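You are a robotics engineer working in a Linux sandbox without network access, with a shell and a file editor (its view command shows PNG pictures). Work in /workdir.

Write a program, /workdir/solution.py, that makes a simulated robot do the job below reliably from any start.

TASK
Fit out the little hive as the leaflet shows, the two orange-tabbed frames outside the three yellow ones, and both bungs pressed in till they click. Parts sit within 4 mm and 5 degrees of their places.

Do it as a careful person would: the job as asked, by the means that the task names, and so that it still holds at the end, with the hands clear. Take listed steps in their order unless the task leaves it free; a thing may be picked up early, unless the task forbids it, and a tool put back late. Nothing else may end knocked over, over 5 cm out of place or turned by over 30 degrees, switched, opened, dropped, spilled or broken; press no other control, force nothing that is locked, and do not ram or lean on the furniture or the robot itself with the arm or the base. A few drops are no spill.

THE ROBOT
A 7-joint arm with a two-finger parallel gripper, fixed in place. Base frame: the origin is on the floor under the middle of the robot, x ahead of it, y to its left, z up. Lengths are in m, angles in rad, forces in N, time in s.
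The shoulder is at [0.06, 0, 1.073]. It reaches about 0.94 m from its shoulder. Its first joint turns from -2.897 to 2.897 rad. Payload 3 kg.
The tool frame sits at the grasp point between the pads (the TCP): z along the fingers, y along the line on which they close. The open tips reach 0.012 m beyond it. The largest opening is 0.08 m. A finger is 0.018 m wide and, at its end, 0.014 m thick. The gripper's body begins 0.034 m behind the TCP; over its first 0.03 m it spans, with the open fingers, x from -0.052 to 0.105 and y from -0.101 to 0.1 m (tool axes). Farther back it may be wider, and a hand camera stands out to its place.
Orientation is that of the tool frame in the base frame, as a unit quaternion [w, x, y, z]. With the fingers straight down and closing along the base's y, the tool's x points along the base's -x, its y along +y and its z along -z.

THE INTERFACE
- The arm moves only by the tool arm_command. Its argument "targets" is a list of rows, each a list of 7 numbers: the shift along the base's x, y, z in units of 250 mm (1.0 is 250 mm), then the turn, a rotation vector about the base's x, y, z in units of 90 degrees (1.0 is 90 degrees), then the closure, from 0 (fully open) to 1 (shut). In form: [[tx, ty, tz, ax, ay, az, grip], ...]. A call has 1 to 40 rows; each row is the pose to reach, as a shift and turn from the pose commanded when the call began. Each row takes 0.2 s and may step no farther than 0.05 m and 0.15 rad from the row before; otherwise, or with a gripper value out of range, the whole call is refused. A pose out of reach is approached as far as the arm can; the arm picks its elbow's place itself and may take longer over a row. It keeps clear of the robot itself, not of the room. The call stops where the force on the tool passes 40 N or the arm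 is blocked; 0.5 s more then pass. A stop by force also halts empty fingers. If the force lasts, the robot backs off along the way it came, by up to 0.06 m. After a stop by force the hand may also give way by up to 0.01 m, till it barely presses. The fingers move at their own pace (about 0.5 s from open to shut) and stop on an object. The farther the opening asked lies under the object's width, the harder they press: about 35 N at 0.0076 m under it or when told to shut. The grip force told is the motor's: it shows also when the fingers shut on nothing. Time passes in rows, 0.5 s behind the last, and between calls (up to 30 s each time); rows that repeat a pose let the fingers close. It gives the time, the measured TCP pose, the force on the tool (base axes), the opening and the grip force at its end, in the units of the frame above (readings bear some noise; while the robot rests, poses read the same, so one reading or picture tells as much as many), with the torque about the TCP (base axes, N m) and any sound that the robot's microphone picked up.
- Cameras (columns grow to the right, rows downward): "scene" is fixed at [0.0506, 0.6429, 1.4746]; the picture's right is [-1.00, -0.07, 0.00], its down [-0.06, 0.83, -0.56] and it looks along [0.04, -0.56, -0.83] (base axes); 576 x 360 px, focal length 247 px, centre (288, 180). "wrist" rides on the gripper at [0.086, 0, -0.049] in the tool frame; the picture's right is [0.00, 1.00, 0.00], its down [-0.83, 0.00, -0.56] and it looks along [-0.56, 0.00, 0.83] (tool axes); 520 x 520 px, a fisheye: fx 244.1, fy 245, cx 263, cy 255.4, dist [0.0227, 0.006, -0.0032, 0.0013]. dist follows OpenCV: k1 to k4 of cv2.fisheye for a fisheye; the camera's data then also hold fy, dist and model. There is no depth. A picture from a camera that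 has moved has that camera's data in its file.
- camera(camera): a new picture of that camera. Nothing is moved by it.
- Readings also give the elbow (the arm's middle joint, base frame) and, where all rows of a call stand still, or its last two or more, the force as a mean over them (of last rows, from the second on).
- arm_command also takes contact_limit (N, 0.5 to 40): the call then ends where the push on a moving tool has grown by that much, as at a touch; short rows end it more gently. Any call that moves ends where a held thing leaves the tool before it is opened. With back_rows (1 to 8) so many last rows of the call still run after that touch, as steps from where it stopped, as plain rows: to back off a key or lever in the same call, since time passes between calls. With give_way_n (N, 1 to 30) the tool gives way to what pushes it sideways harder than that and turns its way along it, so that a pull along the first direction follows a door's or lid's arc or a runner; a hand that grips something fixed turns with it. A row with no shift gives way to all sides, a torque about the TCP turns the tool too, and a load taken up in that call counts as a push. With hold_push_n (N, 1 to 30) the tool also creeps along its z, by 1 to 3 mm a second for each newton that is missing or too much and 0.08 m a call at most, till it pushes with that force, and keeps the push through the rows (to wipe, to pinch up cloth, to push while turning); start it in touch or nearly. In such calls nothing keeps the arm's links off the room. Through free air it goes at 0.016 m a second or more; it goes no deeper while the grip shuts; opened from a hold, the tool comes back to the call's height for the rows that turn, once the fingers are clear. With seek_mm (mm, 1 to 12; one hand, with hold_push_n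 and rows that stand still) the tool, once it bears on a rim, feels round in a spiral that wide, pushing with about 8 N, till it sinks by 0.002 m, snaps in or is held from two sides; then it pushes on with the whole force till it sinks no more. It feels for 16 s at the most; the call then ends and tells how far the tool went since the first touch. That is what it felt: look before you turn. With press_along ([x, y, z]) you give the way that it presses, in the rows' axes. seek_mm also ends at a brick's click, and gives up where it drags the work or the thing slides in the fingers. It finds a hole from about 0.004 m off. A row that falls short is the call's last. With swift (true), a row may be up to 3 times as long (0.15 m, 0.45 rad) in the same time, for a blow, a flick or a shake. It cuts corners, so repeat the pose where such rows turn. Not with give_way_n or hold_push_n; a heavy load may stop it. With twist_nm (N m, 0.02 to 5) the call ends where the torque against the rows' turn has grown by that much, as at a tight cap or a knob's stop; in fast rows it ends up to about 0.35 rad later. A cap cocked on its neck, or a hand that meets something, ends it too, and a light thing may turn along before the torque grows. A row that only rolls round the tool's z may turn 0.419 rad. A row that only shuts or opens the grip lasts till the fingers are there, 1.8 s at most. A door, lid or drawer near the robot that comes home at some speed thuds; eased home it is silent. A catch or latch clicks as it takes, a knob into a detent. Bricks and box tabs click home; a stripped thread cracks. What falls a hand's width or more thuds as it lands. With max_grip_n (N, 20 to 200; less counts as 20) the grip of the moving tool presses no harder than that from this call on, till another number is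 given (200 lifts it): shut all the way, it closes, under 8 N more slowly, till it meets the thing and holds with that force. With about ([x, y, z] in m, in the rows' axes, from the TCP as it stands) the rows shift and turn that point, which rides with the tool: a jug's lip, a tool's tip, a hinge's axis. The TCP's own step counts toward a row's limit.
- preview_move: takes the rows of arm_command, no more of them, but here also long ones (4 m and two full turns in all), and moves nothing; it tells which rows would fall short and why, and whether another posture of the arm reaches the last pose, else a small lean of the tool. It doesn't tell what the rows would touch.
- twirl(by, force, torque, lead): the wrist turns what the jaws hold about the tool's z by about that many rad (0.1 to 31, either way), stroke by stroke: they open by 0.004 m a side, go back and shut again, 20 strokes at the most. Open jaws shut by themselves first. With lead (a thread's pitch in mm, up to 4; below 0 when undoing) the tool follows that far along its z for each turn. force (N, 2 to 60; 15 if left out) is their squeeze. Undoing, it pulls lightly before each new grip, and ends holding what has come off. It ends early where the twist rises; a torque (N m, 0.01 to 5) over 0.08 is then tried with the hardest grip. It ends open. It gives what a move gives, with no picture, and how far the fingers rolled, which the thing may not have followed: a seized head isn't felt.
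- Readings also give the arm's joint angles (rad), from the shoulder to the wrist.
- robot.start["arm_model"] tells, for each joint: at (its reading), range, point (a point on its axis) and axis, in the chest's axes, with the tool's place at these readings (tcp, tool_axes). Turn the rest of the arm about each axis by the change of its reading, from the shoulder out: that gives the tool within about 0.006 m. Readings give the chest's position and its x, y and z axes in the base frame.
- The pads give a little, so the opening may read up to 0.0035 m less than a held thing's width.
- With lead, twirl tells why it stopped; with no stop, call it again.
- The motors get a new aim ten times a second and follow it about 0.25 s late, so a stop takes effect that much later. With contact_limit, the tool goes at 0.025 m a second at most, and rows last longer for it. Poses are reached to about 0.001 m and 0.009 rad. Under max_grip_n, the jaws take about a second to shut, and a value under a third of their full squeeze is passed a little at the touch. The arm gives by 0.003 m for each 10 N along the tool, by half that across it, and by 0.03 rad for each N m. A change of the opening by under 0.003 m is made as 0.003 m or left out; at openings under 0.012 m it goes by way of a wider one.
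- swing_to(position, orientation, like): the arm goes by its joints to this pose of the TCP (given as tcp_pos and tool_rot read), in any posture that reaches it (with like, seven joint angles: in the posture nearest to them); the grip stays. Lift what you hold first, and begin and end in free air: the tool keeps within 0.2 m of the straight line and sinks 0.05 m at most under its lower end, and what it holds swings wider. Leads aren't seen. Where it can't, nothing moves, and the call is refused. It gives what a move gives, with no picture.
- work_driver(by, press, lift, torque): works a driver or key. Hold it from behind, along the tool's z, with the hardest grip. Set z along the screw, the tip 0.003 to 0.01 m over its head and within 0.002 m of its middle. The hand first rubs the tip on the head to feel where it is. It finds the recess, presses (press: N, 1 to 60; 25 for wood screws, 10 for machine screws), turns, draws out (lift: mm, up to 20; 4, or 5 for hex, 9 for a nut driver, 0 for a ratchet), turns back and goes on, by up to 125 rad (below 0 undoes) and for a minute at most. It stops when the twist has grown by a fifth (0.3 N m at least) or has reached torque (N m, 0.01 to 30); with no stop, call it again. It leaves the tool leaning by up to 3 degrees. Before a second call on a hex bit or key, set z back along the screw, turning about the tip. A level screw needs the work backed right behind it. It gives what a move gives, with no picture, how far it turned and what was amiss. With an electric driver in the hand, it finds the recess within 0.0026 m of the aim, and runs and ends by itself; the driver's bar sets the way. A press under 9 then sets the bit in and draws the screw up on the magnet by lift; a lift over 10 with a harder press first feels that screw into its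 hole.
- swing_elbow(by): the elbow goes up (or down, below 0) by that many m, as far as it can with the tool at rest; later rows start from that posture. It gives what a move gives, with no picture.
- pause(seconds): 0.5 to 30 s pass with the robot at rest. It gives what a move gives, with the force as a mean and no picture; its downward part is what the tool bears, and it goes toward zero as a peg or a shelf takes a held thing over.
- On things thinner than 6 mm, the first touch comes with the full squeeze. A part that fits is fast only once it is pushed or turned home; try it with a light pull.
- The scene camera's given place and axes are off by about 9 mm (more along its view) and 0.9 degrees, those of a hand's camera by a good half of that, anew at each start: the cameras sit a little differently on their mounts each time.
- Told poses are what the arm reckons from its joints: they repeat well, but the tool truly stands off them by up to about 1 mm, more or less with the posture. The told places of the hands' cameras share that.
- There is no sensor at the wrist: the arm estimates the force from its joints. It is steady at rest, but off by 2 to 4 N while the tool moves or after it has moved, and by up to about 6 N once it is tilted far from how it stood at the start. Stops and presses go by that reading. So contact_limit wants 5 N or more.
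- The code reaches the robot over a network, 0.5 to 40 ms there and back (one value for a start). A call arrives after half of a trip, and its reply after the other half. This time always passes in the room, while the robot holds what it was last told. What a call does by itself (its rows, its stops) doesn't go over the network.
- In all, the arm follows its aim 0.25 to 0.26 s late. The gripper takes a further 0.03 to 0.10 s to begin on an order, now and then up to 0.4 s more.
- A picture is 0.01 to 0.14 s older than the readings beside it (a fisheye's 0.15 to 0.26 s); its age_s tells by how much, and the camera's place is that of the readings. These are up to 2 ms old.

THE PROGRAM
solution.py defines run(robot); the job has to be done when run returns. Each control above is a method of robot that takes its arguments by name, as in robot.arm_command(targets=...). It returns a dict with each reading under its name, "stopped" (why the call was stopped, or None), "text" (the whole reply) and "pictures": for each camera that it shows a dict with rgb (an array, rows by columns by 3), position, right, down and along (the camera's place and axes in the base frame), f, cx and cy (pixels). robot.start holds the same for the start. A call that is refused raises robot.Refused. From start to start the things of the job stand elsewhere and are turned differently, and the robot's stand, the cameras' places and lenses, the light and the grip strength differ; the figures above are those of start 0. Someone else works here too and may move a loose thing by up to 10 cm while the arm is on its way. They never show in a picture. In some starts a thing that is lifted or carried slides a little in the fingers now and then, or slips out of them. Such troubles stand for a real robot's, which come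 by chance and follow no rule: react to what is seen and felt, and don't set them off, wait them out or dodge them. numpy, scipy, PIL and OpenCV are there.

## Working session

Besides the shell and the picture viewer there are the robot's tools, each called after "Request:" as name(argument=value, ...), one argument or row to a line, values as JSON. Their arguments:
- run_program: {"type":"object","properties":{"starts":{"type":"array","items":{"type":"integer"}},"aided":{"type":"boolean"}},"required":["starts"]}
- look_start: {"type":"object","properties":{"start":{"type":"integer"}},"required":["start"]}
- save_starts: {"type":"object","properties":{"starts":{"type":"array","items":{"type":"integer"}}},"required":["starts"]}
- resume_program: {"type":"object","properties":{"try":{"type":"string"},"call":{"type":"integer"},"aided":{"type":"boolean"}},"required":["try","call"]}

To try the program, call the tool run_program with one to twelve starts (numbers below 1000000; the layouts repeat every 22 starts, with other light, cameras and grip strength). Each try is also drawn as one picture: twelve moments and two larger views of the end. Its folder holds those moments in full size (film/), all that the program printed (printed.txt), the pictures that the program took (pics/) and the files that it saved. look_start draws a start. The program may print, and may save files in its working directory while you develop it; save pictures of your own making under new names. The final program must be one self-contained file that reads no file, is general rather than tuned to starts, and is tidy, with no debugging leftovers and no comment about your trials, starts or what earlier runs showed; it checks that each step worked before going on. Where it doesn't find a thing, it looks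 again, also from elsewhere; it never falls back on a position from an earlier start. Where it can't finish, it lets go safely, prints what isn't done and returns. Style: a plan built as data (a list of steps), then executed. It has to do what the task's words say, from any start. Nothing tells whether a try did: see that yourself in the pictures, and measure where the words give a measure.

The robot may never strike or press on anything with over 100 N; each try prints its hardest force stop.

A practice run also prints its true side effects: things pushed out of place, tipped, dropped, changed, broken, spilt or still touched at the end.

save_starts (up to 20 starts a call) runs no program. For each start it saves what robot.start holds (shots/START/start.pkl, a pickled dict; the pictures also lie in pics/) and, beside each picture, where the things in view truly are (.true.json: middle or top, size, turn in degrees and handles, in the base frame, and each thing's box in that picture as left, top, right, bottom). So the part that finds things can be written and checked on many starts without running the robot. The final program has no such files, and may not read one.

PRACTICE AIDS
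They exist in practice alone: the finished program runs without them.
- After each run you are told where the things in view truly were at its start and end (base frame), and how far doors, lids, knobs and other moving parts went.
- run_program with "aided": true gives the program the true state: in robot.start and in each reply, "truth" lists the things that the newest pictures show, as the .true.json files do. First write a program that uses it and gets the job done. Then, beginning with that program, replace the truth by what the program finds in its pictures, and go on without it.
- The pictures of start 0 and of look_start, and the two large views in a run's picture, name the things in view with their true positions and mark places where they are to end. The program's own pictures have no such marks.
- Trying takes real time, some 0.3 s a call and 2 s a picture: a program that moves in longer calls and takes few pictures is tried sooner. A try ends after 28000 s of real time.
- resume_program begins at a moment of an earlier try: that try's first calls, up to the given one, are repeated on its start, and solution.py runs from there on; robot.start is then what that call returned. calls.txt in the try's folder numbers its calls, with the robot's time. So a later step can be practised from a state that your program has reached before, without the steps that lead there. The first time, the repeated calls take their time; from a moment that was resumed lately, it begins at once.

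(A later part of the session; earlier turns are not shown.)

```bash
cd /workdir; cat src/c_vision.py src/d_search.py
```

```text
# ---------------------------------------------------------------- pictures

def hand_parts(tool, opening):
    return [(PALM, tool), (FINGER, tool @ shift(y=opening / 2)),
            (FINGER, tool @ turn(z=np.pi) @ shift(y=opening / 2))]


class View:
    """A picture of the hand camera, with the state of the hand when it was taken."""

    def __init__(self, picture, tool, opening, mount):
        self.rgb = np.asarray(picture["rgb"], np.uint8)
        self.image = cv2.GaussianBlur(self.rgb.astype(np.float32), (0, 0), 0.6)
        self.focal = np.array([picture["f"], picture["fy"]])
        self.centre = np.array([picture["cx"], picture["cy"]])
        self.bend = np.r_[picture["dist"][::-1], 1.0]
        self.told = shift(*picture["position"])
        axes = np.array([picture["right"], picture["down"], picture["along"]]).T
        self.told[:3, :3] = Rotation.from_matrix(axes).as_matrix()
        self.tool, self.opening = tool, opening
        self.load = []
        self.likeness = {}
        self.set_mount(mount)

    def imagined(self, tool):
        """What this view would be with the tool, and all that it holds, at another pose."""
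        view, change = copy.copy(self), tool @ inv(self.tool)
        view.tool, view.pose, view.eye = tool, change @ self.pose, apply(change, self.eye)
        view.load = [(shape, change @ pose) for shape, pose in self.load]
        return view

    def set_mount(self, mount):
        self.pose = self.told @ shift(*mount[3:]) @ turn(*mount[:3])
        self.eye = self.pose[:3, 3]

    def pixels(self, points):
        local = (points - self.eye) @ self.pose[:3, :3]
        off = np.hypot(local[..., 0], local[..., 1]) + 1e-12
        angle = np.arctan2(off, local[..., 2])
        return local[..., :2] * (angle * np.polyval(self.bend, angle ** 2) / off)[..., None] * self.focal + self.centre

    def rays(self, pixels):
        flat = (pixels - self.centre) / self.focal
        angle = bent = np.linalg.norm(flat, axis=-1, keepdims=True)
        for _ in range(6):
            angle = bent / np.polyval(self.bend, angle ** 2)
        return np.concatenate([unit(flat) * np.sin(angle), np.cos(angle)], -1) @ self.pose[:3, :3].T

    def on_level(self, pixels, height):
        rays = self.rays(pixels)
        return self.eye + rays * ((height - self.eye[2]) / np.minimum(rays[..., 2:], -1e-6))

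    def shows(self, points, others=()):
        """Which points are in the picture and hidden neither by the hand, nor its load, nor the other things."""
        pixels = self.pixels(points)
        size = np.array(self.rgb.shape[1::-1])
        seen = (np.abs(pixels - size / 2) < size / 2 - 6).all(1)
        seen &= np.linalg.norm((pixels - self.centre) / self.focal, axis=1) < 1.1
        _, *fingers = hand_parts(self.tool, self.opening)
        screens = [(*near, 1.5 * MM) for near in fingers + self.load] + [(*other, 0.5 * MM) for other in others]
        for shape, pose, grow in screens:
            back = inv(pose)
            seen[seen] = ~shape.hides(apply(back, self.eye), apply(back, points[seen]), grow)
        local, eye = apply(inv(self.tool), points), apply(inv(self.tool), self.eye)
        behind = local[:, 2] - eye[2] < (local[:, 0] - eye[0]) * (-32 * MM - eye[2]) / (20 * MM - eye[0])
        return seen & ~behind

    def sample(self, pixels, image=None):
        pixels = pixels.astype(np.float32)
        return cv2.remap(self.image if image is None else image, pixels[..., 0], pixels[..., 1],
                         cv2.INTER_LINEAR, borderMode=cv2.BORDER_REPLICATE)


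def visible_edges(shape, pose, view, others=()):
    """Indices of the shape's edge points that should show as edges in the view."""
    eye = apply(inv(pose), view.eye)
    sight = unit(eye - shape.edge)
    one, two = (sight * shape.one).sum(1), (sight * shape.two).sum(1)
    able = np.where(shape.smooth, one * two <= 0, np.maximum(one, two) > 0.02)
    index = np.flatnonzero(able & (np.abs((sight * shape.tangent).sum(1)) < 0.97))
    index = index[view.shows(apply(pose, shape.edge[index]), others)]
    return index[~shape.hides(eye, shape.edge[index] + 0.5 * MM * sight[index])]


class Edges:
    """What a view shows across each visible edge point of a thing, up to `reach` pixels to either side."""
    STEP = 0.5

    def __init__(self, shape, pose, view, others, reach):
        self.index = visible_edges(shape, pose, view, others)
        self.view, self.reach = view, reach
        self.points = apply(pose, shape.edge[self.index])
        pixels = view.pixels(self.points)
        slope = np.stack([view.pixels(self.points + 0.1 * MM * e) - pixels for e in np.eye(3)], -1) / (0.1 * MM)
        along = unit(np.einsum("nij,nj->ni", slope, shape.tangent[self.index] @ pose[:3, :3].T))
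        across = along[:, ::-1] * (1, -1)
        self.rate = np.einsum("ni,nij->nj", across, slope)
        self.offsets = np.arange(-reach, reach + 0.1, self.STEP)
        self.strength = self.peak = self.place = np.zeros((len(pixels), len(self.offsets)))
        if not len(pixels):
            return
        wider = np.arange(-reach - 1.5, reach + 1.6, self.STEP)
        line = pixels[:, None] + wider[:, None] * across[:, None]
        colour = sum(view.sample(line + k * along[:, None]) for k in (-1.2, 0, 1.2)) / 3
        step = np.linalg.norm(colour[:, 4:] - colour[:, :-4], axis=2)
        before, here, after = step[:, :-2], step[:, 1:-1], step[:, 2:]
        faint = 7 + 0.09 * colour[:, 3:-3].mean(2)
        self.strength = here ** 2 / (here ** 2 + faint ** 2)
        self.peak = self.strength * ((here >= before) & (here > after))
        nudge = (after - before) / np.maximum(4 * here - 2 * before - 2 * after, 1e-3)
        self.place = self.offsets + self.STEP * np.clip(nudge, -0.5, 0.5)

    def jacobian(self, frame):
        """Pixels across the edge for each small turn and shift of the thing in this frame."""
        return np.c_[np.cross(self.points - frame[:3, 3], self.rate) @ frame[:3, :3], self.rate @ frame[:3, :3]]

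    def match(self, expected, width):
        """For each point, the picture's edge nearest to the expected offset, and a weight for it."""
        weights = self.peak * np.exp(-0.5 * ((self.place - expected[:, None]) / width) ** 2)
        best = np.arange(len(weights)), weights.argmax(1)
        return self.place[best], weights[best]

    def votes(self, expected, width):
        """For each column of expected offsets, how well the picture's edges agree with it."""
        near = np.exp(-0.5 * ((self.offsets[:, None] - self.offsets) / width) ** 2)
        merit = np.minimum(self.peak ** 2 @ near, np.max(self.peak ** 2, axis=1, keepdims=True))
        merit[:, [0, -1]] = merit.mean(1, keepdims=True)
        bins = np.clip((expected + self.reach) / self.STEP + 0.5, 0, len(self.offsets) - 1).astype(int)
        return np.take_along_axis(merit, bins, 1).sum(0)


def settle(edges, jacobians, start, widths):
    """Robust least squares on matched edges; the unknowns are scaled to a spread of one."""
    answer = np.zeros(len(start))
    for width in widths:
        normal, right = np.eye(len(start)) * 2.0, -2.0 * start
        for seen, jacobian in zip(edges, jacobians):
            offset, weight = seen.match(jacobian @ answer, width)
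            normal += jacobian.T * weight @ jacobian
            right += jacobian.T * weight @ offset
        answer = np.linalg.solve(normal, right)
    return answer


def fit(shape, pose, views, frame, spread, others=(), rounds=3):
    """Move the pose till the shape's edges lie on the views' edges.

    `spread` tells how far off it may be, as turns about and shifts along the frame's axes.
    Returns the pose and the share of its visible edges that are there.
    """
    spread = np.asarray(spread, float)
    scale = np.diag(spread)[:, spread > 0]
    total = np.zeros(scale.shape[1])
    random = np.random.default_rng(1)

    def moved(by):
        step = scale @ by
        return frame @ shift(*step[3:]) @ turn(*step[:3]) @ inv(frame) @ pose

    for search in (1.0, 0.3, 0, 0)[-rounds - 1:]:
        nearest = min(np.linalg.norm(view.eye - apply(pose, shape.middle)) for view in views)
        sway = np.linalg.norm(spread[3:]) + np.linalg.norm(spread[:3]) * shape.radius
        reach = int(np.clip(1.3 * search * sway * 245 / nearest, 4, 30))
        edges = [Edges(shape, moved(total), view, others, reach) for view in views]
        edges = [seen for seen in edges if len(seen.index)]
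        if sum(len(seen.index) for seen in edges) < 12:
            return pose, 0.0
        jacobians = [seen.jacobian(frame) @ scale for seen in edges]
        if search:
            best = np.zeros(len(total))
            for size in search * np.array([1, 0.4, 0.15]):
                tries = best + size * np.r_[[0 * best], random.uniform(-1.6, 1.6, (700, len(best)))]
                width = max(0.9, 0.22 * reach * size / search)
                votes = sum(seen.votes(j @ tries.T, width) for seen, j in zip(edges, jacobians))
                best = tries[np.argmax(votes * np.exp(-0.02 * ((total + tries) ** 2).sum(1)))]
            total = total + best
        else:
            step = settle(edges, jacobians, total, (1.5, 1.2, 1.0, 0.8, 0.8))
            total = total + step
    found = np.concatenate([seen.match(j @ step, 1.0)[1] for seen, j in zip(edges, jacobians)])
    return moved(total), found.mean()


def fit_standing(shape, pose, views, others=(), astray=8 * MM, askew=5 * DEG):
    """The fit of a thing that rests on something level."""
    return fit(shape, pose, views, shift(*apply(pose, shape.middle)), (0, 0, askew, astray, astray, 0), others)


def mount_from_features(views):
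    """How the camera sits on the hand, from spots that show in more than one view."""
    sift, matcher = cv2.SIFT_create(1200, contrastThreshold=0.012), cv2.BFMatcher()
    spots = []
    for view in views:
        keys, codes = sift.detectAndCompute(cv2.cvtColor(view.rgb, cv2.COLOR_RGB2GRAY), None)
        rays = view.rays(np.array([key.pt for key in keys]) - 0.25)
        clear = view.shows(view.eye + 0.3 * rays)
        spots.append((rays[clear] @ view.pose[:3, :3], codes[clear]))
    pairs = []
    for i, j in itertools.combinations(range(len(views)), 2):
        if 0.03 < np.linalg.norm(views[i].eye - views[j].eye) < 0.4:
            pairs += [(i, j, *spots[i][0][a.queryIdx], *spots[j][0][a.trainIdx])
                      for a, b in matcher.knnMatch(spots[i][1], spots[j][1], k=2) if a.distance < 0.7 * b.distance]
    pairs = np.array(pairs).reshape(-1, 8)
    told = np.array([view.told for view in views])

    def misfit(mount, some):
        poses = told @ shift(*mount[3:]) @ turn(*mount[:3])
        one, two = poses[some[:, 0].astype(int)], poses[some[:, 1].astype(int)]
        a = np.einsum("nij,nj->ni", one[:, :3, :3], some[:, 2:5])
        b = np.einsum("nij,nj->ni", two[:, :3, :3], some[:, 5:8])
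        base = unit(one[:, :3, 3] - two[:, :3, 3])
        across = np.cross(base, a), np.cross(base, b)
        return 245 * (across[0] * b).sum(1) / np.sqrt((across[0] ** 2 + across[1] ** 2).sum(1))

    mount = np.zeros(6)
    for width in (5, 2, 1, 0.5):
        good = pairs[np.abs(misfit(mount, pairs)) < 4 * width]
        mount = least_squares(lambda m: np.r_[misfit(m, good), m / 0.02], mount,
                              loss="cauchy", f_scale=width, x_scale=0.01).x
    return mount


def mount_from_edges(views, mount, standing):
    """Refine the mount together with the table's height and the poses of things that stand on it.

    `standing` is a list of (shape, pose).  Returns the mount and the new poses.
    """
    poses = [pose for _, pose in standing]
    mount_spread = np.array([0.005] * 3 + [2 * MM] * 3)
    spread = np.array([0, 0, 0.02, 2 * MM, 2 * MM, 2 * MM])
    for widths in ((2.5, 2, 1.5), (1.2, 1, 0.8, 0.8)):
        edges, jacobians = [], []
        for k, (shape, _) in enumerate(standing):
            others = [(standing[n][0], poses[n]) for n in range(len(poses)) if n != k]
            for view in views:
                seen = Edges(shape, poses[k], view, others, 5)
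                own = seen.jacobian(shift(*poses[k][:3, 3])) * spread
                jacobian = np.zeros((len(own), 7 + 3 * len(poses)))
                jacobian[:, :6] = -seen.jacobian(view.pose) * mount_spread
                jacobian[:, [7 + 3 * k, 8 + 3 * k, 9 + 3 * k, 6]] = own[:, 2:]
                edges.append(seen)
                jacobians.append(jacobian)
        step = settle(edges, jacobians, np.zeros(7 + 3 * len(poses)), widths)
        mount = mount + step[:6] * mount_spread
        for view in views:
            view.set_mount(mount)
        for k, pose in enumerate(poses):
            yaw, x, y, z = step[[7 + 3 * k, 8 + 3 * k, 9 + 3 * k, 6]] * spread[2:]
            poses[k] = shift(*(pose[:3, 3] + (x, y, z))) @ turn(z=yaw) @ shift(*-pose[:3, 3]) @ pose
    return mount, poses


# ---------------------------------------------------------------- finding things

# log(red/green), log(blue/green) and log(green), each against the table's; then how much they vary.
TINTS = {
    "table": (0.0, 0.0, -0.1, 0.035, 0.035, 0.4),
    "blue": (-0.37, 0.29, 0.3, 0.09, 0.07, 0.45),
    "green": (-0.42, -0.2, -0.6, 0.13, 0.14, 0.7),
    "red": (0.76, 0.05, -0.4, 0.17, 0.08, 0.45),
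    "orange": (0.5, -0.29, -0.1, 0.11, 0.1, 0.45),
    "yellow": (0.0, -0.52, 0.55, 0.06, 0.12, 0.35),
    "gold": (0.17, -0.47, 0.05, 0.1, 0.12, 0.5),
    "cork": (0.13, -0.22, 0.35, 0.06, 0.06, 0.35),
    "pine": (0.0, -0.12, 0.78, 0.045, 0.055, 0.18),
    "wood": (0.06, -0.16, 0.3, 0.065, 0.07, 0.55),
    "slate": (-0.1, 0.1, 0.38, 0.04, 0.05, 0.22),
    "grey": (-0.1, 0.07, 0.4, 0.05, 0.08, 0.4),
    "white": (-0.11, 0.12, 0.9, 0.05, 0.07, 0.25),
    "dark": (-0.17, 0.06, -0.6, 0.06, 0.06, 0.5),
}


def likeness(view, colour, table_rgb):
    """For each pixel, how much it looks like that material: 0 to 1."""
    if colour not in view.likeness:
        logs = np.log((view.image / table_rgb + 0.05) / 1.05).astype(np.float32)
        tint = np.dstack([logs[..., 0] - logs[..., 1], logs[..., 2] - logs[..., 1], logs[..., 1]])
        own, table = ((((tint - TINTS[c][:3]) / TINTS[c][3:]) ** 2).sum(2) for c in (colour, "table"))
        near = 1 / (1 + (own / 7) ** 3)
        view.likeness[colour] = (near * np.clip(0.5 + (table - own) / 4, 0, 1)).astype(np.float32)
    return view.likeness[colour]


def colour_share(shape, pose, views, table_rgb, others=(), only=None):
    """How much of the thing's visible surface has the colour that it should have."""
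    values = []
    for view in views:
        eye = apply(inv(pose), view.eye)
        sight = unit(eye - shape.face)
        index = np.flatnonzero(((sight * shape.normal).sum(1) > 0.3) & np.isin(shape.face_colour, only or list(TINTS)))
        index = index[::1 + len(index) // 400]
        index = index[view.shows(apply(pose, shape.face[index]), others)]
        index = index[~shape.hides(eye, shape.face[index] + 0.5 * MM * sight[index])]
        for colour in set(shape.face_colour[index]):
            pixels = view.pixels(apply(pose, shape.face[index[shape.face_colour[index] == colour]]))
            values += list(view.sample(pixels[None], likeness(view, colour, table_rgb))[0])
    return np.sum(values) / (len(values) + 3)


def stencil(shape, rest, colours):
    """Points of the resting thing that show from above, and points beside it: (place, colour, weight)."""
    random = np.random.default_rng(2)
    above = apply(inv(rest), np.array([0, 0, 50.0]))
    top = np.flatnonzero((shape.normal @ rest[2, :3] > 0.6) & np.isin(shape.face_colour, colours))
    top = top[~shape.hides(above, shape.face[top] + 0.5 * MM * rest[2, :3])]
    marks = []
    for colour in set(shape.face_colour[top]):
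        points = apply(rest, shape.face[top[shape.face_colour[top] == colour]])
        inside = points[random.permutation(len(points))[:60]]
        angles = random.uniform(0, 2 * np.pi, 1500)
        beside = points[random.integers(len(points), size=1500)] + 12 * MM * np.c_[np.cos(angles), np.sin(angles), 0 * angles]
        beside = beside[cKDTree(points[:, :2]).query(beside[:, :2])[0] > 7 * MM][:60]
        marks += [(p, colour, 1 / len(inside)) for p in inside] + [(p, colour, -0.7 / len(beside)) for p in beside]
    count = len(set(shape.face_colour[top]))
    return [(p, colour, weight / count) for p, colour, weight in marks]


def likely_poses(kind, rests, views, table, table_rgb, area, others, count):
    """The resting poses within the area (low and high corner) that the colours speak for most."""
    cell, layer = 4 * MM, 7 * MM
    rim = int(kind.shape.radius / cell) + 6
    xs, ys = (np.arange(low - rim * cell, high + rim * cell, cell) for low, high in zip(*area))
    floor = np.stack(np.meshgrid(xs, ys, [0.0], indexing="ij"), -1).reshape(-1, 3)
    maps = {}

    def votes(colour, level):
        if (colour, level) not in maps:
            points = floor + (0, 0, table + level * layer)
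            total, weight = np.zeros(len(points)), np.full(len(points), 0.3)
            for view in views:
                near = np.minimum((0.35 / np.linalg.norm(points - view.eye, axis=1)) ** 2, 2) * view.shows(points, others)
                pixels = view.pixels(points).reshape(len(xs), len(ys), 2)
                total += near * view.sample(pixels, likeness(view, colour, table_rgb)).ravel()
                weight += near
            maps[colour, level] = (total / weight).reshape(len(xs), len(ys)).astype(np.float32)
        return maps[colour, level]

    peaks = []
    for rest in rests:
        marks = stencil(kind.shape, rest, kind.colours)
        round_ = kind.round and abs(rest[2, 2]) > 0.99
        for yaw in [0.0] if round_ else np.arange(0, 2 * np.pi, min(12 * DEG, 7 * MM / kind.shape.radius)):
            score = np.zeros((len(xs) - 2 * rim, len(ys) - 2 * rim), np.float32)
            places = apply(turn(z=yaw), np.array([mark[0] for mark in marks]))
            for (x, y, z), (_, colour, weight) in zip(places, marks):
                i, j = rim + round(x / cell), rim + round(y / cell)
                score += np.float32(weight) * votes(colour, round(z / layer))[i:i + len(score), j:j + score.shape[1]]
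            best = (score >= cv2.dilate(score, np.ones((7, 7)))) & (score > 0.12)
            peaks += [(score[i, j], shift(xs[i + rim], ys[j + rim], table) @ turn(z=yaw) @ rest)
                      for i, j in np.argwhere(best)]
    poses = []
    for _, pose in sorted(peaks, key=lambda peak: -peak[0])[:400]:
        if len(poses) < count and not any(kind.same(pose, other, 15 * MM, 20 * DEG) for other in poses):
            poses.append(pose)
    return poses
```

```bash
cd /workdir; cat src/e_arm.py src/f_bench.py
```

```text
# ---------------------------------------------------------------- the arm

DOWN = turn(y=np.pi)


def raised(pose, by):
    return shift(z=by) @ pose


def lean_and_yaw(tool):
    """The tool's orientation as a turn about the vertical, followed by a lean (a rotation vector)."""
    axis = np.cross((0, 0, -1), tool[:3, 2])
    lean = unit(axis) * np.arctan2(np.linalg.norm(axis), -tool[2, 2])
    return lean, heading(turn(*-lean) @ tool @ DOWN)


class Reach:
    """The arm's geometry: tells which poses of the tool it reaches with room to spare."""

    def __init__(self, start):
        model, chest = start["arm_model"], np.array(start["chest position"])
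        self.zero = np.array(model["at"])
        self.points, self.axes = np.array(model["point"]) + chest, unit(np.array(model["axis"]))
        self.tcp = np.array(model["tcp"]) + chest
        self.turned = Rotation.from_matrix(np.array(model["tool_axes"]).T).as_matrix()
        self.low, self.high = (np.array(model["range"]) + (0.12, -0.12)).T
        self.low[3] = 0.8
        self.shoulder = self.points[0]

    def radius(self, points):
        return np.linalg.norm((points - self.shoulder)[..., :2], axis=-1)

    def azimuth(self, points):
        return np.arctan2(points[..., 1] - self.shoulder[1], points[..., 0] - self.shoulder[0])

    def _forward(self, joints):
        turned, moved = np.eye(3)[None], np.zeros((1, 3))
        points, axes = np.zeros((2, len(joints), 7, 3))
        for i, (point, axis, angle) in enumerate(zip(self.points, self.axes, (joints - self.zero).T)):
            points[:, i], axes[:, i] = turned @ point + moved, turned @ axis
            turned = turned @ Rotation.from_rotvec(angle[:, None] * axis).as_matrix()
            moved = points[:, i] - turned @ point
        return turned @ self.tcp + moved, turned @ self.turned, points, axes

    def wrists(self, joints):
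        return self._forward(joints)[2][:, 5]

    def solve(self, tools):
        """Joint angles for each pose, with the elbow up, and whether they reach it."""
        tools = np.array(tools).reshape(-1, 4, 4)
        joints = np.tile([0, 0.5, 0, 1.7, 0, 0.9, 0], (len(tools), 1))
        joints[:, 0] = self.azimuth(tools[:, :3, 3] - 0.2 * tools[:, :3, 2])
        joints[:, 6] = joints[:, 0] - [lean_and_yaw(tool)[1] for tool in tools]
        for step in range(24):
            tcp, turned, points, axes = self._forward(joints)
            twist = Rotation.from_matrix(tools[:, :3, :3] @ turned.transpose(0, 2, 1)).as_rotvec()
            miss = np.c_[tools[:, :3, 3] - tcp, 0.3 * twist]
            jacobian = np.concatenate([np.cross(axes, tcp[:, None] - points), 0.3 * axes], 2)
            square = jacobian.transpose(0, 2, 1) @ jacobian + 2e-4 * np.eye(6)
            change = (jacobian @ np.linalg.solve(square, miss[..., None]))[..., 0]
            joints += change / np.maximum(1, np.abs(change).max(1, keepdims=True) / 0.4)
            joints[:, 2] *= 0.8 if step < 14 else 1
            joints[:, :6] = np.clip(joints[:, :6], self.low[:6], self.high[:6])
        middle = (self.low[6] + self.high[6]) / 2
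        joints[:, 6] = middle + wrap(joints[:, 6] - middle)
        return joints, (np.abs(miss).max(1) < 0.7 * MM) & (np.abs(joints[:, 6] - middle) < self.high[6] - middle)


class Arm:
    """Moves the tool through poses of the base frame."""

    def __init__(self, robot):
        self.robot, self.reach = robot, Reach(robot.start)
        self.asked = robot.start["gripper_width"]
        self._note(robot.start)

    def _note(self, reply):
        self.reply = reply
        w, *xyz = reply["tool_rot"]
        self.tool = shift(*reply["tcp_pos"])
        self.tool[:3, :3] = Rotation.from_quat([*xyz, w]).as_matrix()
        self.opening, self.joints = reply["gripper_width"], np.array(reply["joint angles"])

    def run(self, poses, **options):
        """Go through the poses, one each row.  False if something stopped the arm."""
        for first in range(0, len(poses), 40):
            start = poses[first - 1] if first else self.tool
            rows = [[*((pose - start)[:3, 3] / 0.25), *(rotvec(pose @ inv(start)) / (np.pi / 2)), 1 - self.asked / 0.08]
                    for pose in poses[first:first + 40]]
            self._note(self.robot.arm_command(targets=np.round(rows, 5).tolist(), **options))
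            if self.reply["stopped"] or "ound" in self.reply["text"]: log("   stop:", self.reply["stopped"], [l for l in self.reply["text"].splitlines() if "ound" in l], self.reply["force"]) #DEV
            if self.reply["stopped"]:
                return False
        return True

    def line(self, start, goal, step, spin=None):
        """Poses on the way to the goal, eased at both ends."""
        (lean_a, yaw_a), (lean_b, yaw_b) = lean_and_yaw(start), lean_and_yaw(goal)
        spin = wrap(yaw_b - yaw_a) if spin is None else spin + wrap(yaw_b - yaw_a - spin)
        way = (goal - start)[:3, 3]
        angle = abs(spin) + np.linalg.norm(lean_b - lean_a)
        count = int(1.25 * max(np.linalg.norm(way) / step, angle / min(0.14, 4.5 * step))) + 1
        speeds = np.clip(np.minimum(np.arange(count) + 1, count - np.arange(count)) / (0.2 * count + 1), 0, 1)
        return [shift(*(start[:3, 3] + t * way)) @ turn(*(lean_a + t * (lean_b - lean_a))) @ turn(z=yaw_a + t * spin) @ DOWN
                for t in np.cumsum(speeds) / speeds.sum()]

    def spin_to(self, goal):
        """How far the tool turns about the vertical on its way to the goal, given the wrist's range."""
        swing = self.reach.azimuth(goal[:3, 3]) - self.reach.azimuth(self.tool[:3, 3])
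        return swing - (self.reach.solve([goal])[0][0, 6] - self.joints[6])

    def move(self, goal, step=0.03, rest=0):
        return self.run(self.line(self.tool, goal, step) + [goal] * rest)

    def travel(self, goal, level, load, step):
        """Up, across and down to the goal.  On the way across, the load (points of the tool's frame) is above the level."""
        spin = self.spin_to(goal)
        hang = max(-(load @ pose[2, :3]).min() for pose in [self.tool, *self.line(self.tool, goal, 0.1, spin)])
        up, over = (raised(pose, max(0, level + hang - pose[2, 3])) for pose in (self.tool, goal))
        return self.run(self.line(self.tool, up, step) + self.line(up, over, step, spin)
                        + self.line(over, goal, step) + [goal] * 2)

    def settle(self, goal):
        """Go to a pose close by, exactly."""
        for _ in range(3):
            distance, angle = apart(self.tool, goal)
            if distance < 0.25 * MM and angle < 0.15 * DEG:
                break
            if not self.move(goal, 0.01, rest=1):
                return False
        return True

    def feel(self, goal, limit=7.0, step=4 * MM):
        """Go straight to the goal, but stop at a touch.  Returns the distance left."""
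        start, way = self.tool, (goal - self.tool)[:3, 3]
        count = int(np.linalg.norm(way) / step) + 1
        twist = rotvec(goal @ inv(start))
        self.run([shift(*(start[:3, 3] + t * way)) @ turn(*(t * twist)) @ shift(*-start[:3, 3]) @ start
                  for t in np.arange(1, count + 1) / count], contact_limit=limit)
        return max(0.0, (goal - self.tool)[:3, 3] @ unit(way))

    def lower(self, goal, gently):
        """Feel down to a goal below, the last stretch slowly.  Returns the height left."""
        above = raised(goal, gently)
        if self.tool[2, 3] < above[2, 3] + 5 * MM or self.feel(above, 8.0, 4.5 * MM) < 2 * MM:
            self.feel(goal, 7.0, 2 * MM)
        return self.tool[2, 3] - goal[2, 3]

    def press(self, force, **options):
        """Push straight down with that force.  Whether a click was heard."""
        self.run([self.tool] * 12, hold_push_n=force, press_along=[0, 0, -1], **options)
        log(self.reply["text"]) #DEV
        return "click" in self.reply["text"]

    def set_opening(self, opening):
        self.asked = min(opening, 0.08)
        self.run([self.tool] * 4)


# ---------------------------------------------------------------- what is on the bench

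KIT = {"hive": 1, "crown board": 1, "roof": 1, "orange frame": 2, "yellow frame": 3, "grid": 1,
       "feeder": 1, "float": 1, "bung": 2, "holder": 1, "gate": 1}
HANGING = ("orange frame", "yellow frame", "grid")
WORK_AREA = np.array([(0.3, -0.42), (0.98, 0.8)])
BENCH_HEIGHT = 0.74
# Where the tool goes to overlook the bench: x, y, height over the bench, yaw and lean away from the camera.
OUTLOOKS = [(0.58, -0.2, 0.3, -20, 20), (0.62, 0.0, 0.3, 0, 15), (0.74, -0.08, 0.3, 150, 10),
            (0.7, 0.26, 0.32, 175, 10), (0.56, 0.42, 0.28, 100, 15), (0.55, 0.5, 0.28, 35, 10),
            (0.56, 0.28, 0.25, 10, -15), (0.6, 0.24, 0.28, -70, 35), (0.52, 0.12, 0.24, -70, 10)]
MORE_OUTLOOKS = [(0.5, -0.3, 0.22, -90, 20), (0.76, -0.24, 0.25, 90, 15), (0.8, 0.1, 0.27, 170, 20),
                 (0.7, 0.44, 0.3, 150, 20), (0.48, 0.6, 0.24, 60, 20), (0.45, 0.3, 0.22, 30, 25)]


class Trouble(Exception):
    """Something did not go as meant; the message says what."""


@dataclass(eq=False)
class Thing:
    name: str
    pose: np.ndarray
    fitted: bool = False

    @property
    def kind(self):
        return KINDS[self.name]

    @property
    def shape(self):
        return self.kind.shape

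    @property
    def middle(self):
        return apply(self.pose, self.shape.middle)


def gap(one, two, enough=15 * MM):
    """The clearance between two placed shapes, as far as it matters; below zero where they overlap."""
    (a, pose_a), (b, pose_b) = one, two
    least = enough
    if np.linalg.norm(apply(pose_a, a.middle) - apply(pose_b, b.middle)) < a.radius + b.radius + enough:
        b_in_a = inv(pose_a) @ pose_b
        corners = apply(b_in_a, b.corners)
        if (corners.min(0) < a.high + enough).all() and (corners.max(0) > a.low - enough).all():
            for shape, points in ((a, apply(b_in_a, b.outline)), (b, apply(inv(b_in_a), a.corners))):
                points = points[((points > shape.low - enough) & (points < shape.high + enough)).all(1)]
                least = min(least, shape.distance(points).min(initial=enough))
    return least


def clearance(parts, others):
    return min([gap(part, other) for part in parts for other in others], default=1.0)


class Bench:
    """The things on the bench, and the looking that keeps their poses true."""

    def __init__(self, arm):
        self.arm = arm
        self.things = []
        self.mount = np.zeros(6)
        self.table, self.table_rgb = BENCH_HEIGHT, None
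        self.ground, self.view = None, None
        self.held, self.in_hand = None, None

    def named(self, name):
        return [thing for thing in self.things if thing.name == name]

    @property
    def hive(self):
        return self.named("hive")[0]

    def others(self, *leave_out):
        return [(thing.shape, thing.pose) for thing in self.things if thing not in leave_out]

    def level(self, *leave_out):
        """The height above which there is free air."""
        return max([apply(pose, shape.corners)[:, 2].max() for shape, pose in self.others(*leave_out)]
                   + [self.table + HIVE.high[2]]) + 20 * MM

    def room(self, parts, *leave_out):
        """The clearance of placed shapes to the things."""
        return clearance(parts, self.others(*leave_out))

    def over_table(self, parts):
        return min(apply(pose, shape.corners)[:, 2].min() for shape, pose in parts) - self.table

    def on_ground(self, shape, pose, overhang=0.0):
        """Whether the shape stands within the part of the bench that was seen to bear things."""
        return (apply(pose, shape.corners)[:, :2] @ self.ground[:, :2].T + self.ground[:, 2]).max() < overhang

    def whole(self, thing):
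        """The thing and all that goes along with it."""
        return [thing] + [part for part in self.things if part.fitted and thing is self.hive]

    def moved(self, thing, pose):
        change = pose @ inv(thing.pose)
        for part in self.whole(thing):
            part.pose = change @ part.pose

    def outline(self):
        """The corners of the hand and of what it holds, in the tool's frame."""
        parts = hand_parts(np.eye(4), 0.08) + ([(self.held.shape, self.in_hand)] if self.held else [])
        return np.vstack([apply(pose, shape.corners) for shape, pose in parts])

    def above(self, tool):
        """The pose straight above this one from which the hand and its load can travel."""
        return raised(tool, max(0, self.level() - apply(tool, self.outline())[:, 2].min()))

    def go_to(self, tool):
        """Travel above all things."""
        if not self.arm.travel(tool, self.level(), self.outline(), 0.03 if self.held else 0.045):
            raise Trouble(self.arm.reply["stopped"])

    def look(self):
        picture = self.arm.robot.camera(camera="wrist")["pictures"]["wrist"]
        self.view = View(picture, self.arm.tool, self.arm.opening, self.mount)
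        if self.held:
            self.view.load = [(self.held.shape, self.find_in_hand(self.view))]
        return self.view

    def find_in_hand(self, view):
        """The pose of the held thing, which may have slid or swung in the fingers."""
        guess = view.tool @ self.in_hand
        usual = np.array([1.5 * DEG, 4 * DEG, 2 * DEG, 2.5 * MM, 0.8 * MM, 2.5 * MM])
        fits = [fit(self.held.shape, guess, [view], view.tool, usual * wider) for wider in (1, (1, 4, 1, 3, 1, 3))]
        pose, share = fits[int(fits[1][1] > fits[0][1] + 0.05)]
        log("   in hand", [round(float(q), 2) for _, q in fits], off(view.tool, pose @ inv(self.in_hand))) #DEV
        if share > 0.3:
            self.in_hand = inv(view.tool) @ pose
        return view.tool @ self.in_hand

    def screens(self, thing):
        return self.others(thing, self.held)

    def look_at(self, thing, carried=None, upright=False):
        """Go to where the camera tells the thing's pose best, and look.  With a load, go beside the pose `carried`."""
        if self.held:
            self.view.load = [(self.held.shape, self.view.tool @ self.in_hand)]
            places = [shift(r * np.cos(a), r * np.sin(a), h) @ carried
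                      for r in (0.08, 0.16, 0.24) for a in np.arange(8) * np.pi / 4 for h in (0, 0.05)]
        else:
            places = [self.above(shift(*thing.middle) @ turn(z=yaw) @ shift(x=back) @ DOWN)
                      for yaw in np.arange(12) * np.pi / 6 for back in (0.03, -0.04, -0.1)]

        def doubt(tool):
            seen = Edges(thing.shape, thing.pose, self.view.imagined(tool), self.screens(thing), 1)
            slopes = seen.jacobian(shift(*thing.middle))[:, 2:5 + upright] / (thing.shape.radius, 1, 1, 1)[:3 + upright]
            way = np.linalg.norm(tool[:3, 3] - self.arm.tool[:3, 3]) + 0.1 * abs(self.arm.spin_to(tool))
            return np.sqrt(np.trace(np.linalg.inv(slopes.T @ slopes + np.eye(3 + upright)))) * (1 + way)

        places = list(itertools.compress(places, self.arm.reach.solve(places)[1]))
        if places:
            self.go_to(min(places, key=doubt))
        return self.look()

    def confirm(self, thing, views, astray=4 * MM):
        """Whether the thing is seen close to where it is thought to be; its pose is then corrected."""
        others = self.screens(thing)
        askew = 0 if thing.kind.round and abs(thing.pose[2, 2]) > 0.99 else min(6 * DEG, astray / thing.shape.radius)
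        pose, edges = fit_standing(thing.shape, thing.pose, views, others, astray, askew)
        colour = self.colour(thing.kind, pose, views, others)
        log("   confirm", thing.name, edges, colour, off(thing.pose, pose)) #DEV
        if edges > 0.35 and edges * colour > 0.15:
            self.moved(thing, pose)
            return True
        return False

    def overlook(self, outlooks):
        views = []
        for x, y, height, yaw, lean in outlooks:
            self.go_to(self.above(shift(x, y, self.table + height) @ turn(z=yaw * DEG) @ turn(y=lean * DEG) @ DOWN))
            views.append(self.look())
        return views

    def survey(self):
        """Calibrate the camera and find everything."""
        views = self.overlook(OUTLOOKS)
        self.take_stock(views)
        if self.missing():
            self.find_missing(views + self.overlook(MORE_OUTLOOKS))
        if not self.named("hive"):
            raise Trouble("the hive is not to be seen")
        self.place_rack()
        feet = np.vstack([apply(pose, shape.corners)[:, :2] for shape, pose in self.others()])
        self.ground = ConvexHull(feet).equations

    def place_rack(self):
        """The rack is told by what hangs in it."""
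        hanging = np.array([thing.pose for thing in self.things if thing.name in HANGING])
        if len(hanging):
            yaw = np.angle(np.exp(2j * np.arctan2(hanging[:, 1, 1], hanging[:, 0, 1])).sum()) / 2
            places = apply(turn(z=-yaw), hanging[:, :3, 3])
            middle = np.median(places[:, 0]), (places[:, 1].min() + places[:, 1].max()) / 2, self.table
            self.things.append(Thing("rack", turn(z=yaw) @ shift(*middle)))

    def take_stock(self, views):
        self.mount = mount_from_features(views)
        for view in views:
            view.set_mount(self.mount)
        spots = np.array([(x, y, self.table) for x in np.arange(0.5, 0.85, 0.01) for y in np.arange(-0.15, 0.45, 0.01)])
        self.table_rgb = np.median(np.vstack([v.sample(v.pixels(spots[v.shows(spots)])[None])[0] for v in views]), 0)
        self.find_missing(views, ["hive"])
        if self.things:
            hive = self.hive
            hive.pose = fit(HIVE, hive.pose, views, hive.pose, (0, 0, DEG, 2 * MM, 2 * MM, 6 * MM))[0]
            self.table = hive.pose[2, 3]
            self.find_missing(views, ["crown board", "roof"])
            self.mount, poses = mount_from_edges(views, self.mount, self.others())
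            for thing, pose in zip(self.things, poses):
                thing.pose = pose
            self.table = hive.pose[2, 3]
        self.find_missing(views)

    def missing(self):
        return [name for name, count in KIT.items() if len(self.named(name)) < count]

    def find_missing(self, views, names=None, area=WORK_AREA, fallen=False):
        for name in names or self.missing():
            kind, wanted = KINDS[name], KIT[name] - len(self.named(name))
            screens = [(HIVE_BLOCK, hive.pose) for hive in self.named("hive")]
            rests = kind.rests + (kind.fallen if fallen else [])
            guesses = likely_poses(kind, rests, views, self.table, self.table_rgb, area, screens, 3 + 2 * wanted)
            found = sorted((self.judge(name, pose, views) for pose in guesses), key=lambda pair: -pair[0])
            log(name, np.array([q for q, _ in found])) #DEV
            for quality, pose in found:
                if quality > 0.2 and len(self.named(name)) < KIT[name] and self.room([(kind.shape, pose)]) > -3 * MM \
                        and not any(kind.same(pose, twin.pose, 15 * MM, np.pi) for twin in self.named(name)):
                    self.things.append(Thing(name, self.facing(pose, views) if name == "hive" else pose))

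    def judge(self, name, pose, views, *leave_out):
        """Fit a resting thing of that name near the pose.  Returns how well it is seen there, and the pose."""
        kind, others = KINDS[name], self.others(*leave_out)
        others = [other for other in others if gap(other, (kind.shape, pose)) > -6 * MM]
        middle = apply(pose, kind.shape.middle)
        views = sorted(views, key=lambda v: -len(visible_edges(kind.shape, pose, v, others)) / np.linalg.norm(v.eye - middle))[:4]
        askew = 0 if kind.round and abs(pose[2, 2]) > 0.99 else 6 * DEG
        pose, edges = fit_standing(kind.shape, pose, views, others, 6 * MM, askew)
        return edges * self.colour(kind, pose, views, others), pose

    def colour(self, kind, pose, views, others):
        return min(colour_share(kind.shape, pose, views, self.table_rgb, others, [c]) for c in kind.colours)

    def facing(self, pose, views):
        """Of the hive's two ways round, the one whose landing board and label are there."""
        def evidence(way):
            front = colour_share(HIVE_FRONT, way, views, self.table_rgb, [(HIVE_BLOCK, way)])
            way, edges = fit_standing(HIVE, way, views, (), 2 * MM, DEG)
            return edges + 0.3 * front, way
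        return max(map(evidence, (pose, pose @ turn(z=np.pi))), key=lambda pair: pair[0])[1]

    def find_again(self, thing):
        """Look for a thing that is not where it was: close by first, then all over the bench."""
        spot, name = thing.middle, thing.name
        whole, before = self.whole(thing), thing.pose
        self.things = [other for other in self.things if other not in whole]
        places = [self.above(shift(*spot) @ turn(z=yaw) @ shift(x=0.02, z=0.2) @ DOWN) for yaw in np.arange(6) * np.pi / 3]
        joints, reached = self.arm.reach.solve(places)
        views, count = [], len(self.things)
        for k in sorted(np.flatnonzero(reached), key=lambda k: joints[k, 6])[::2] if not self.held else ():
            self.go_to(places[k])
            views.append(self.look())
        if views:
            self.find_missing(views, [name], np.array([spot[:2] - 0.2, spot[:2] + 0.2]), fallen=True)
        for outlooks in (OUTLOOKS, MORE_OUTLOOKS):
            if len(self.things) == count:
                views += self.overlook(outlooks)
                self.find_missing(views, [name], fallen=True)
        found = self.things[count:]
        self.things[count:] = whole
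        if not found:
            raise Trouble(f"the {name} is not to be seen")
        self.moved(thing, found[0].pose)
        log("   found again", name, off(before, thing.pose)) #DEV
```

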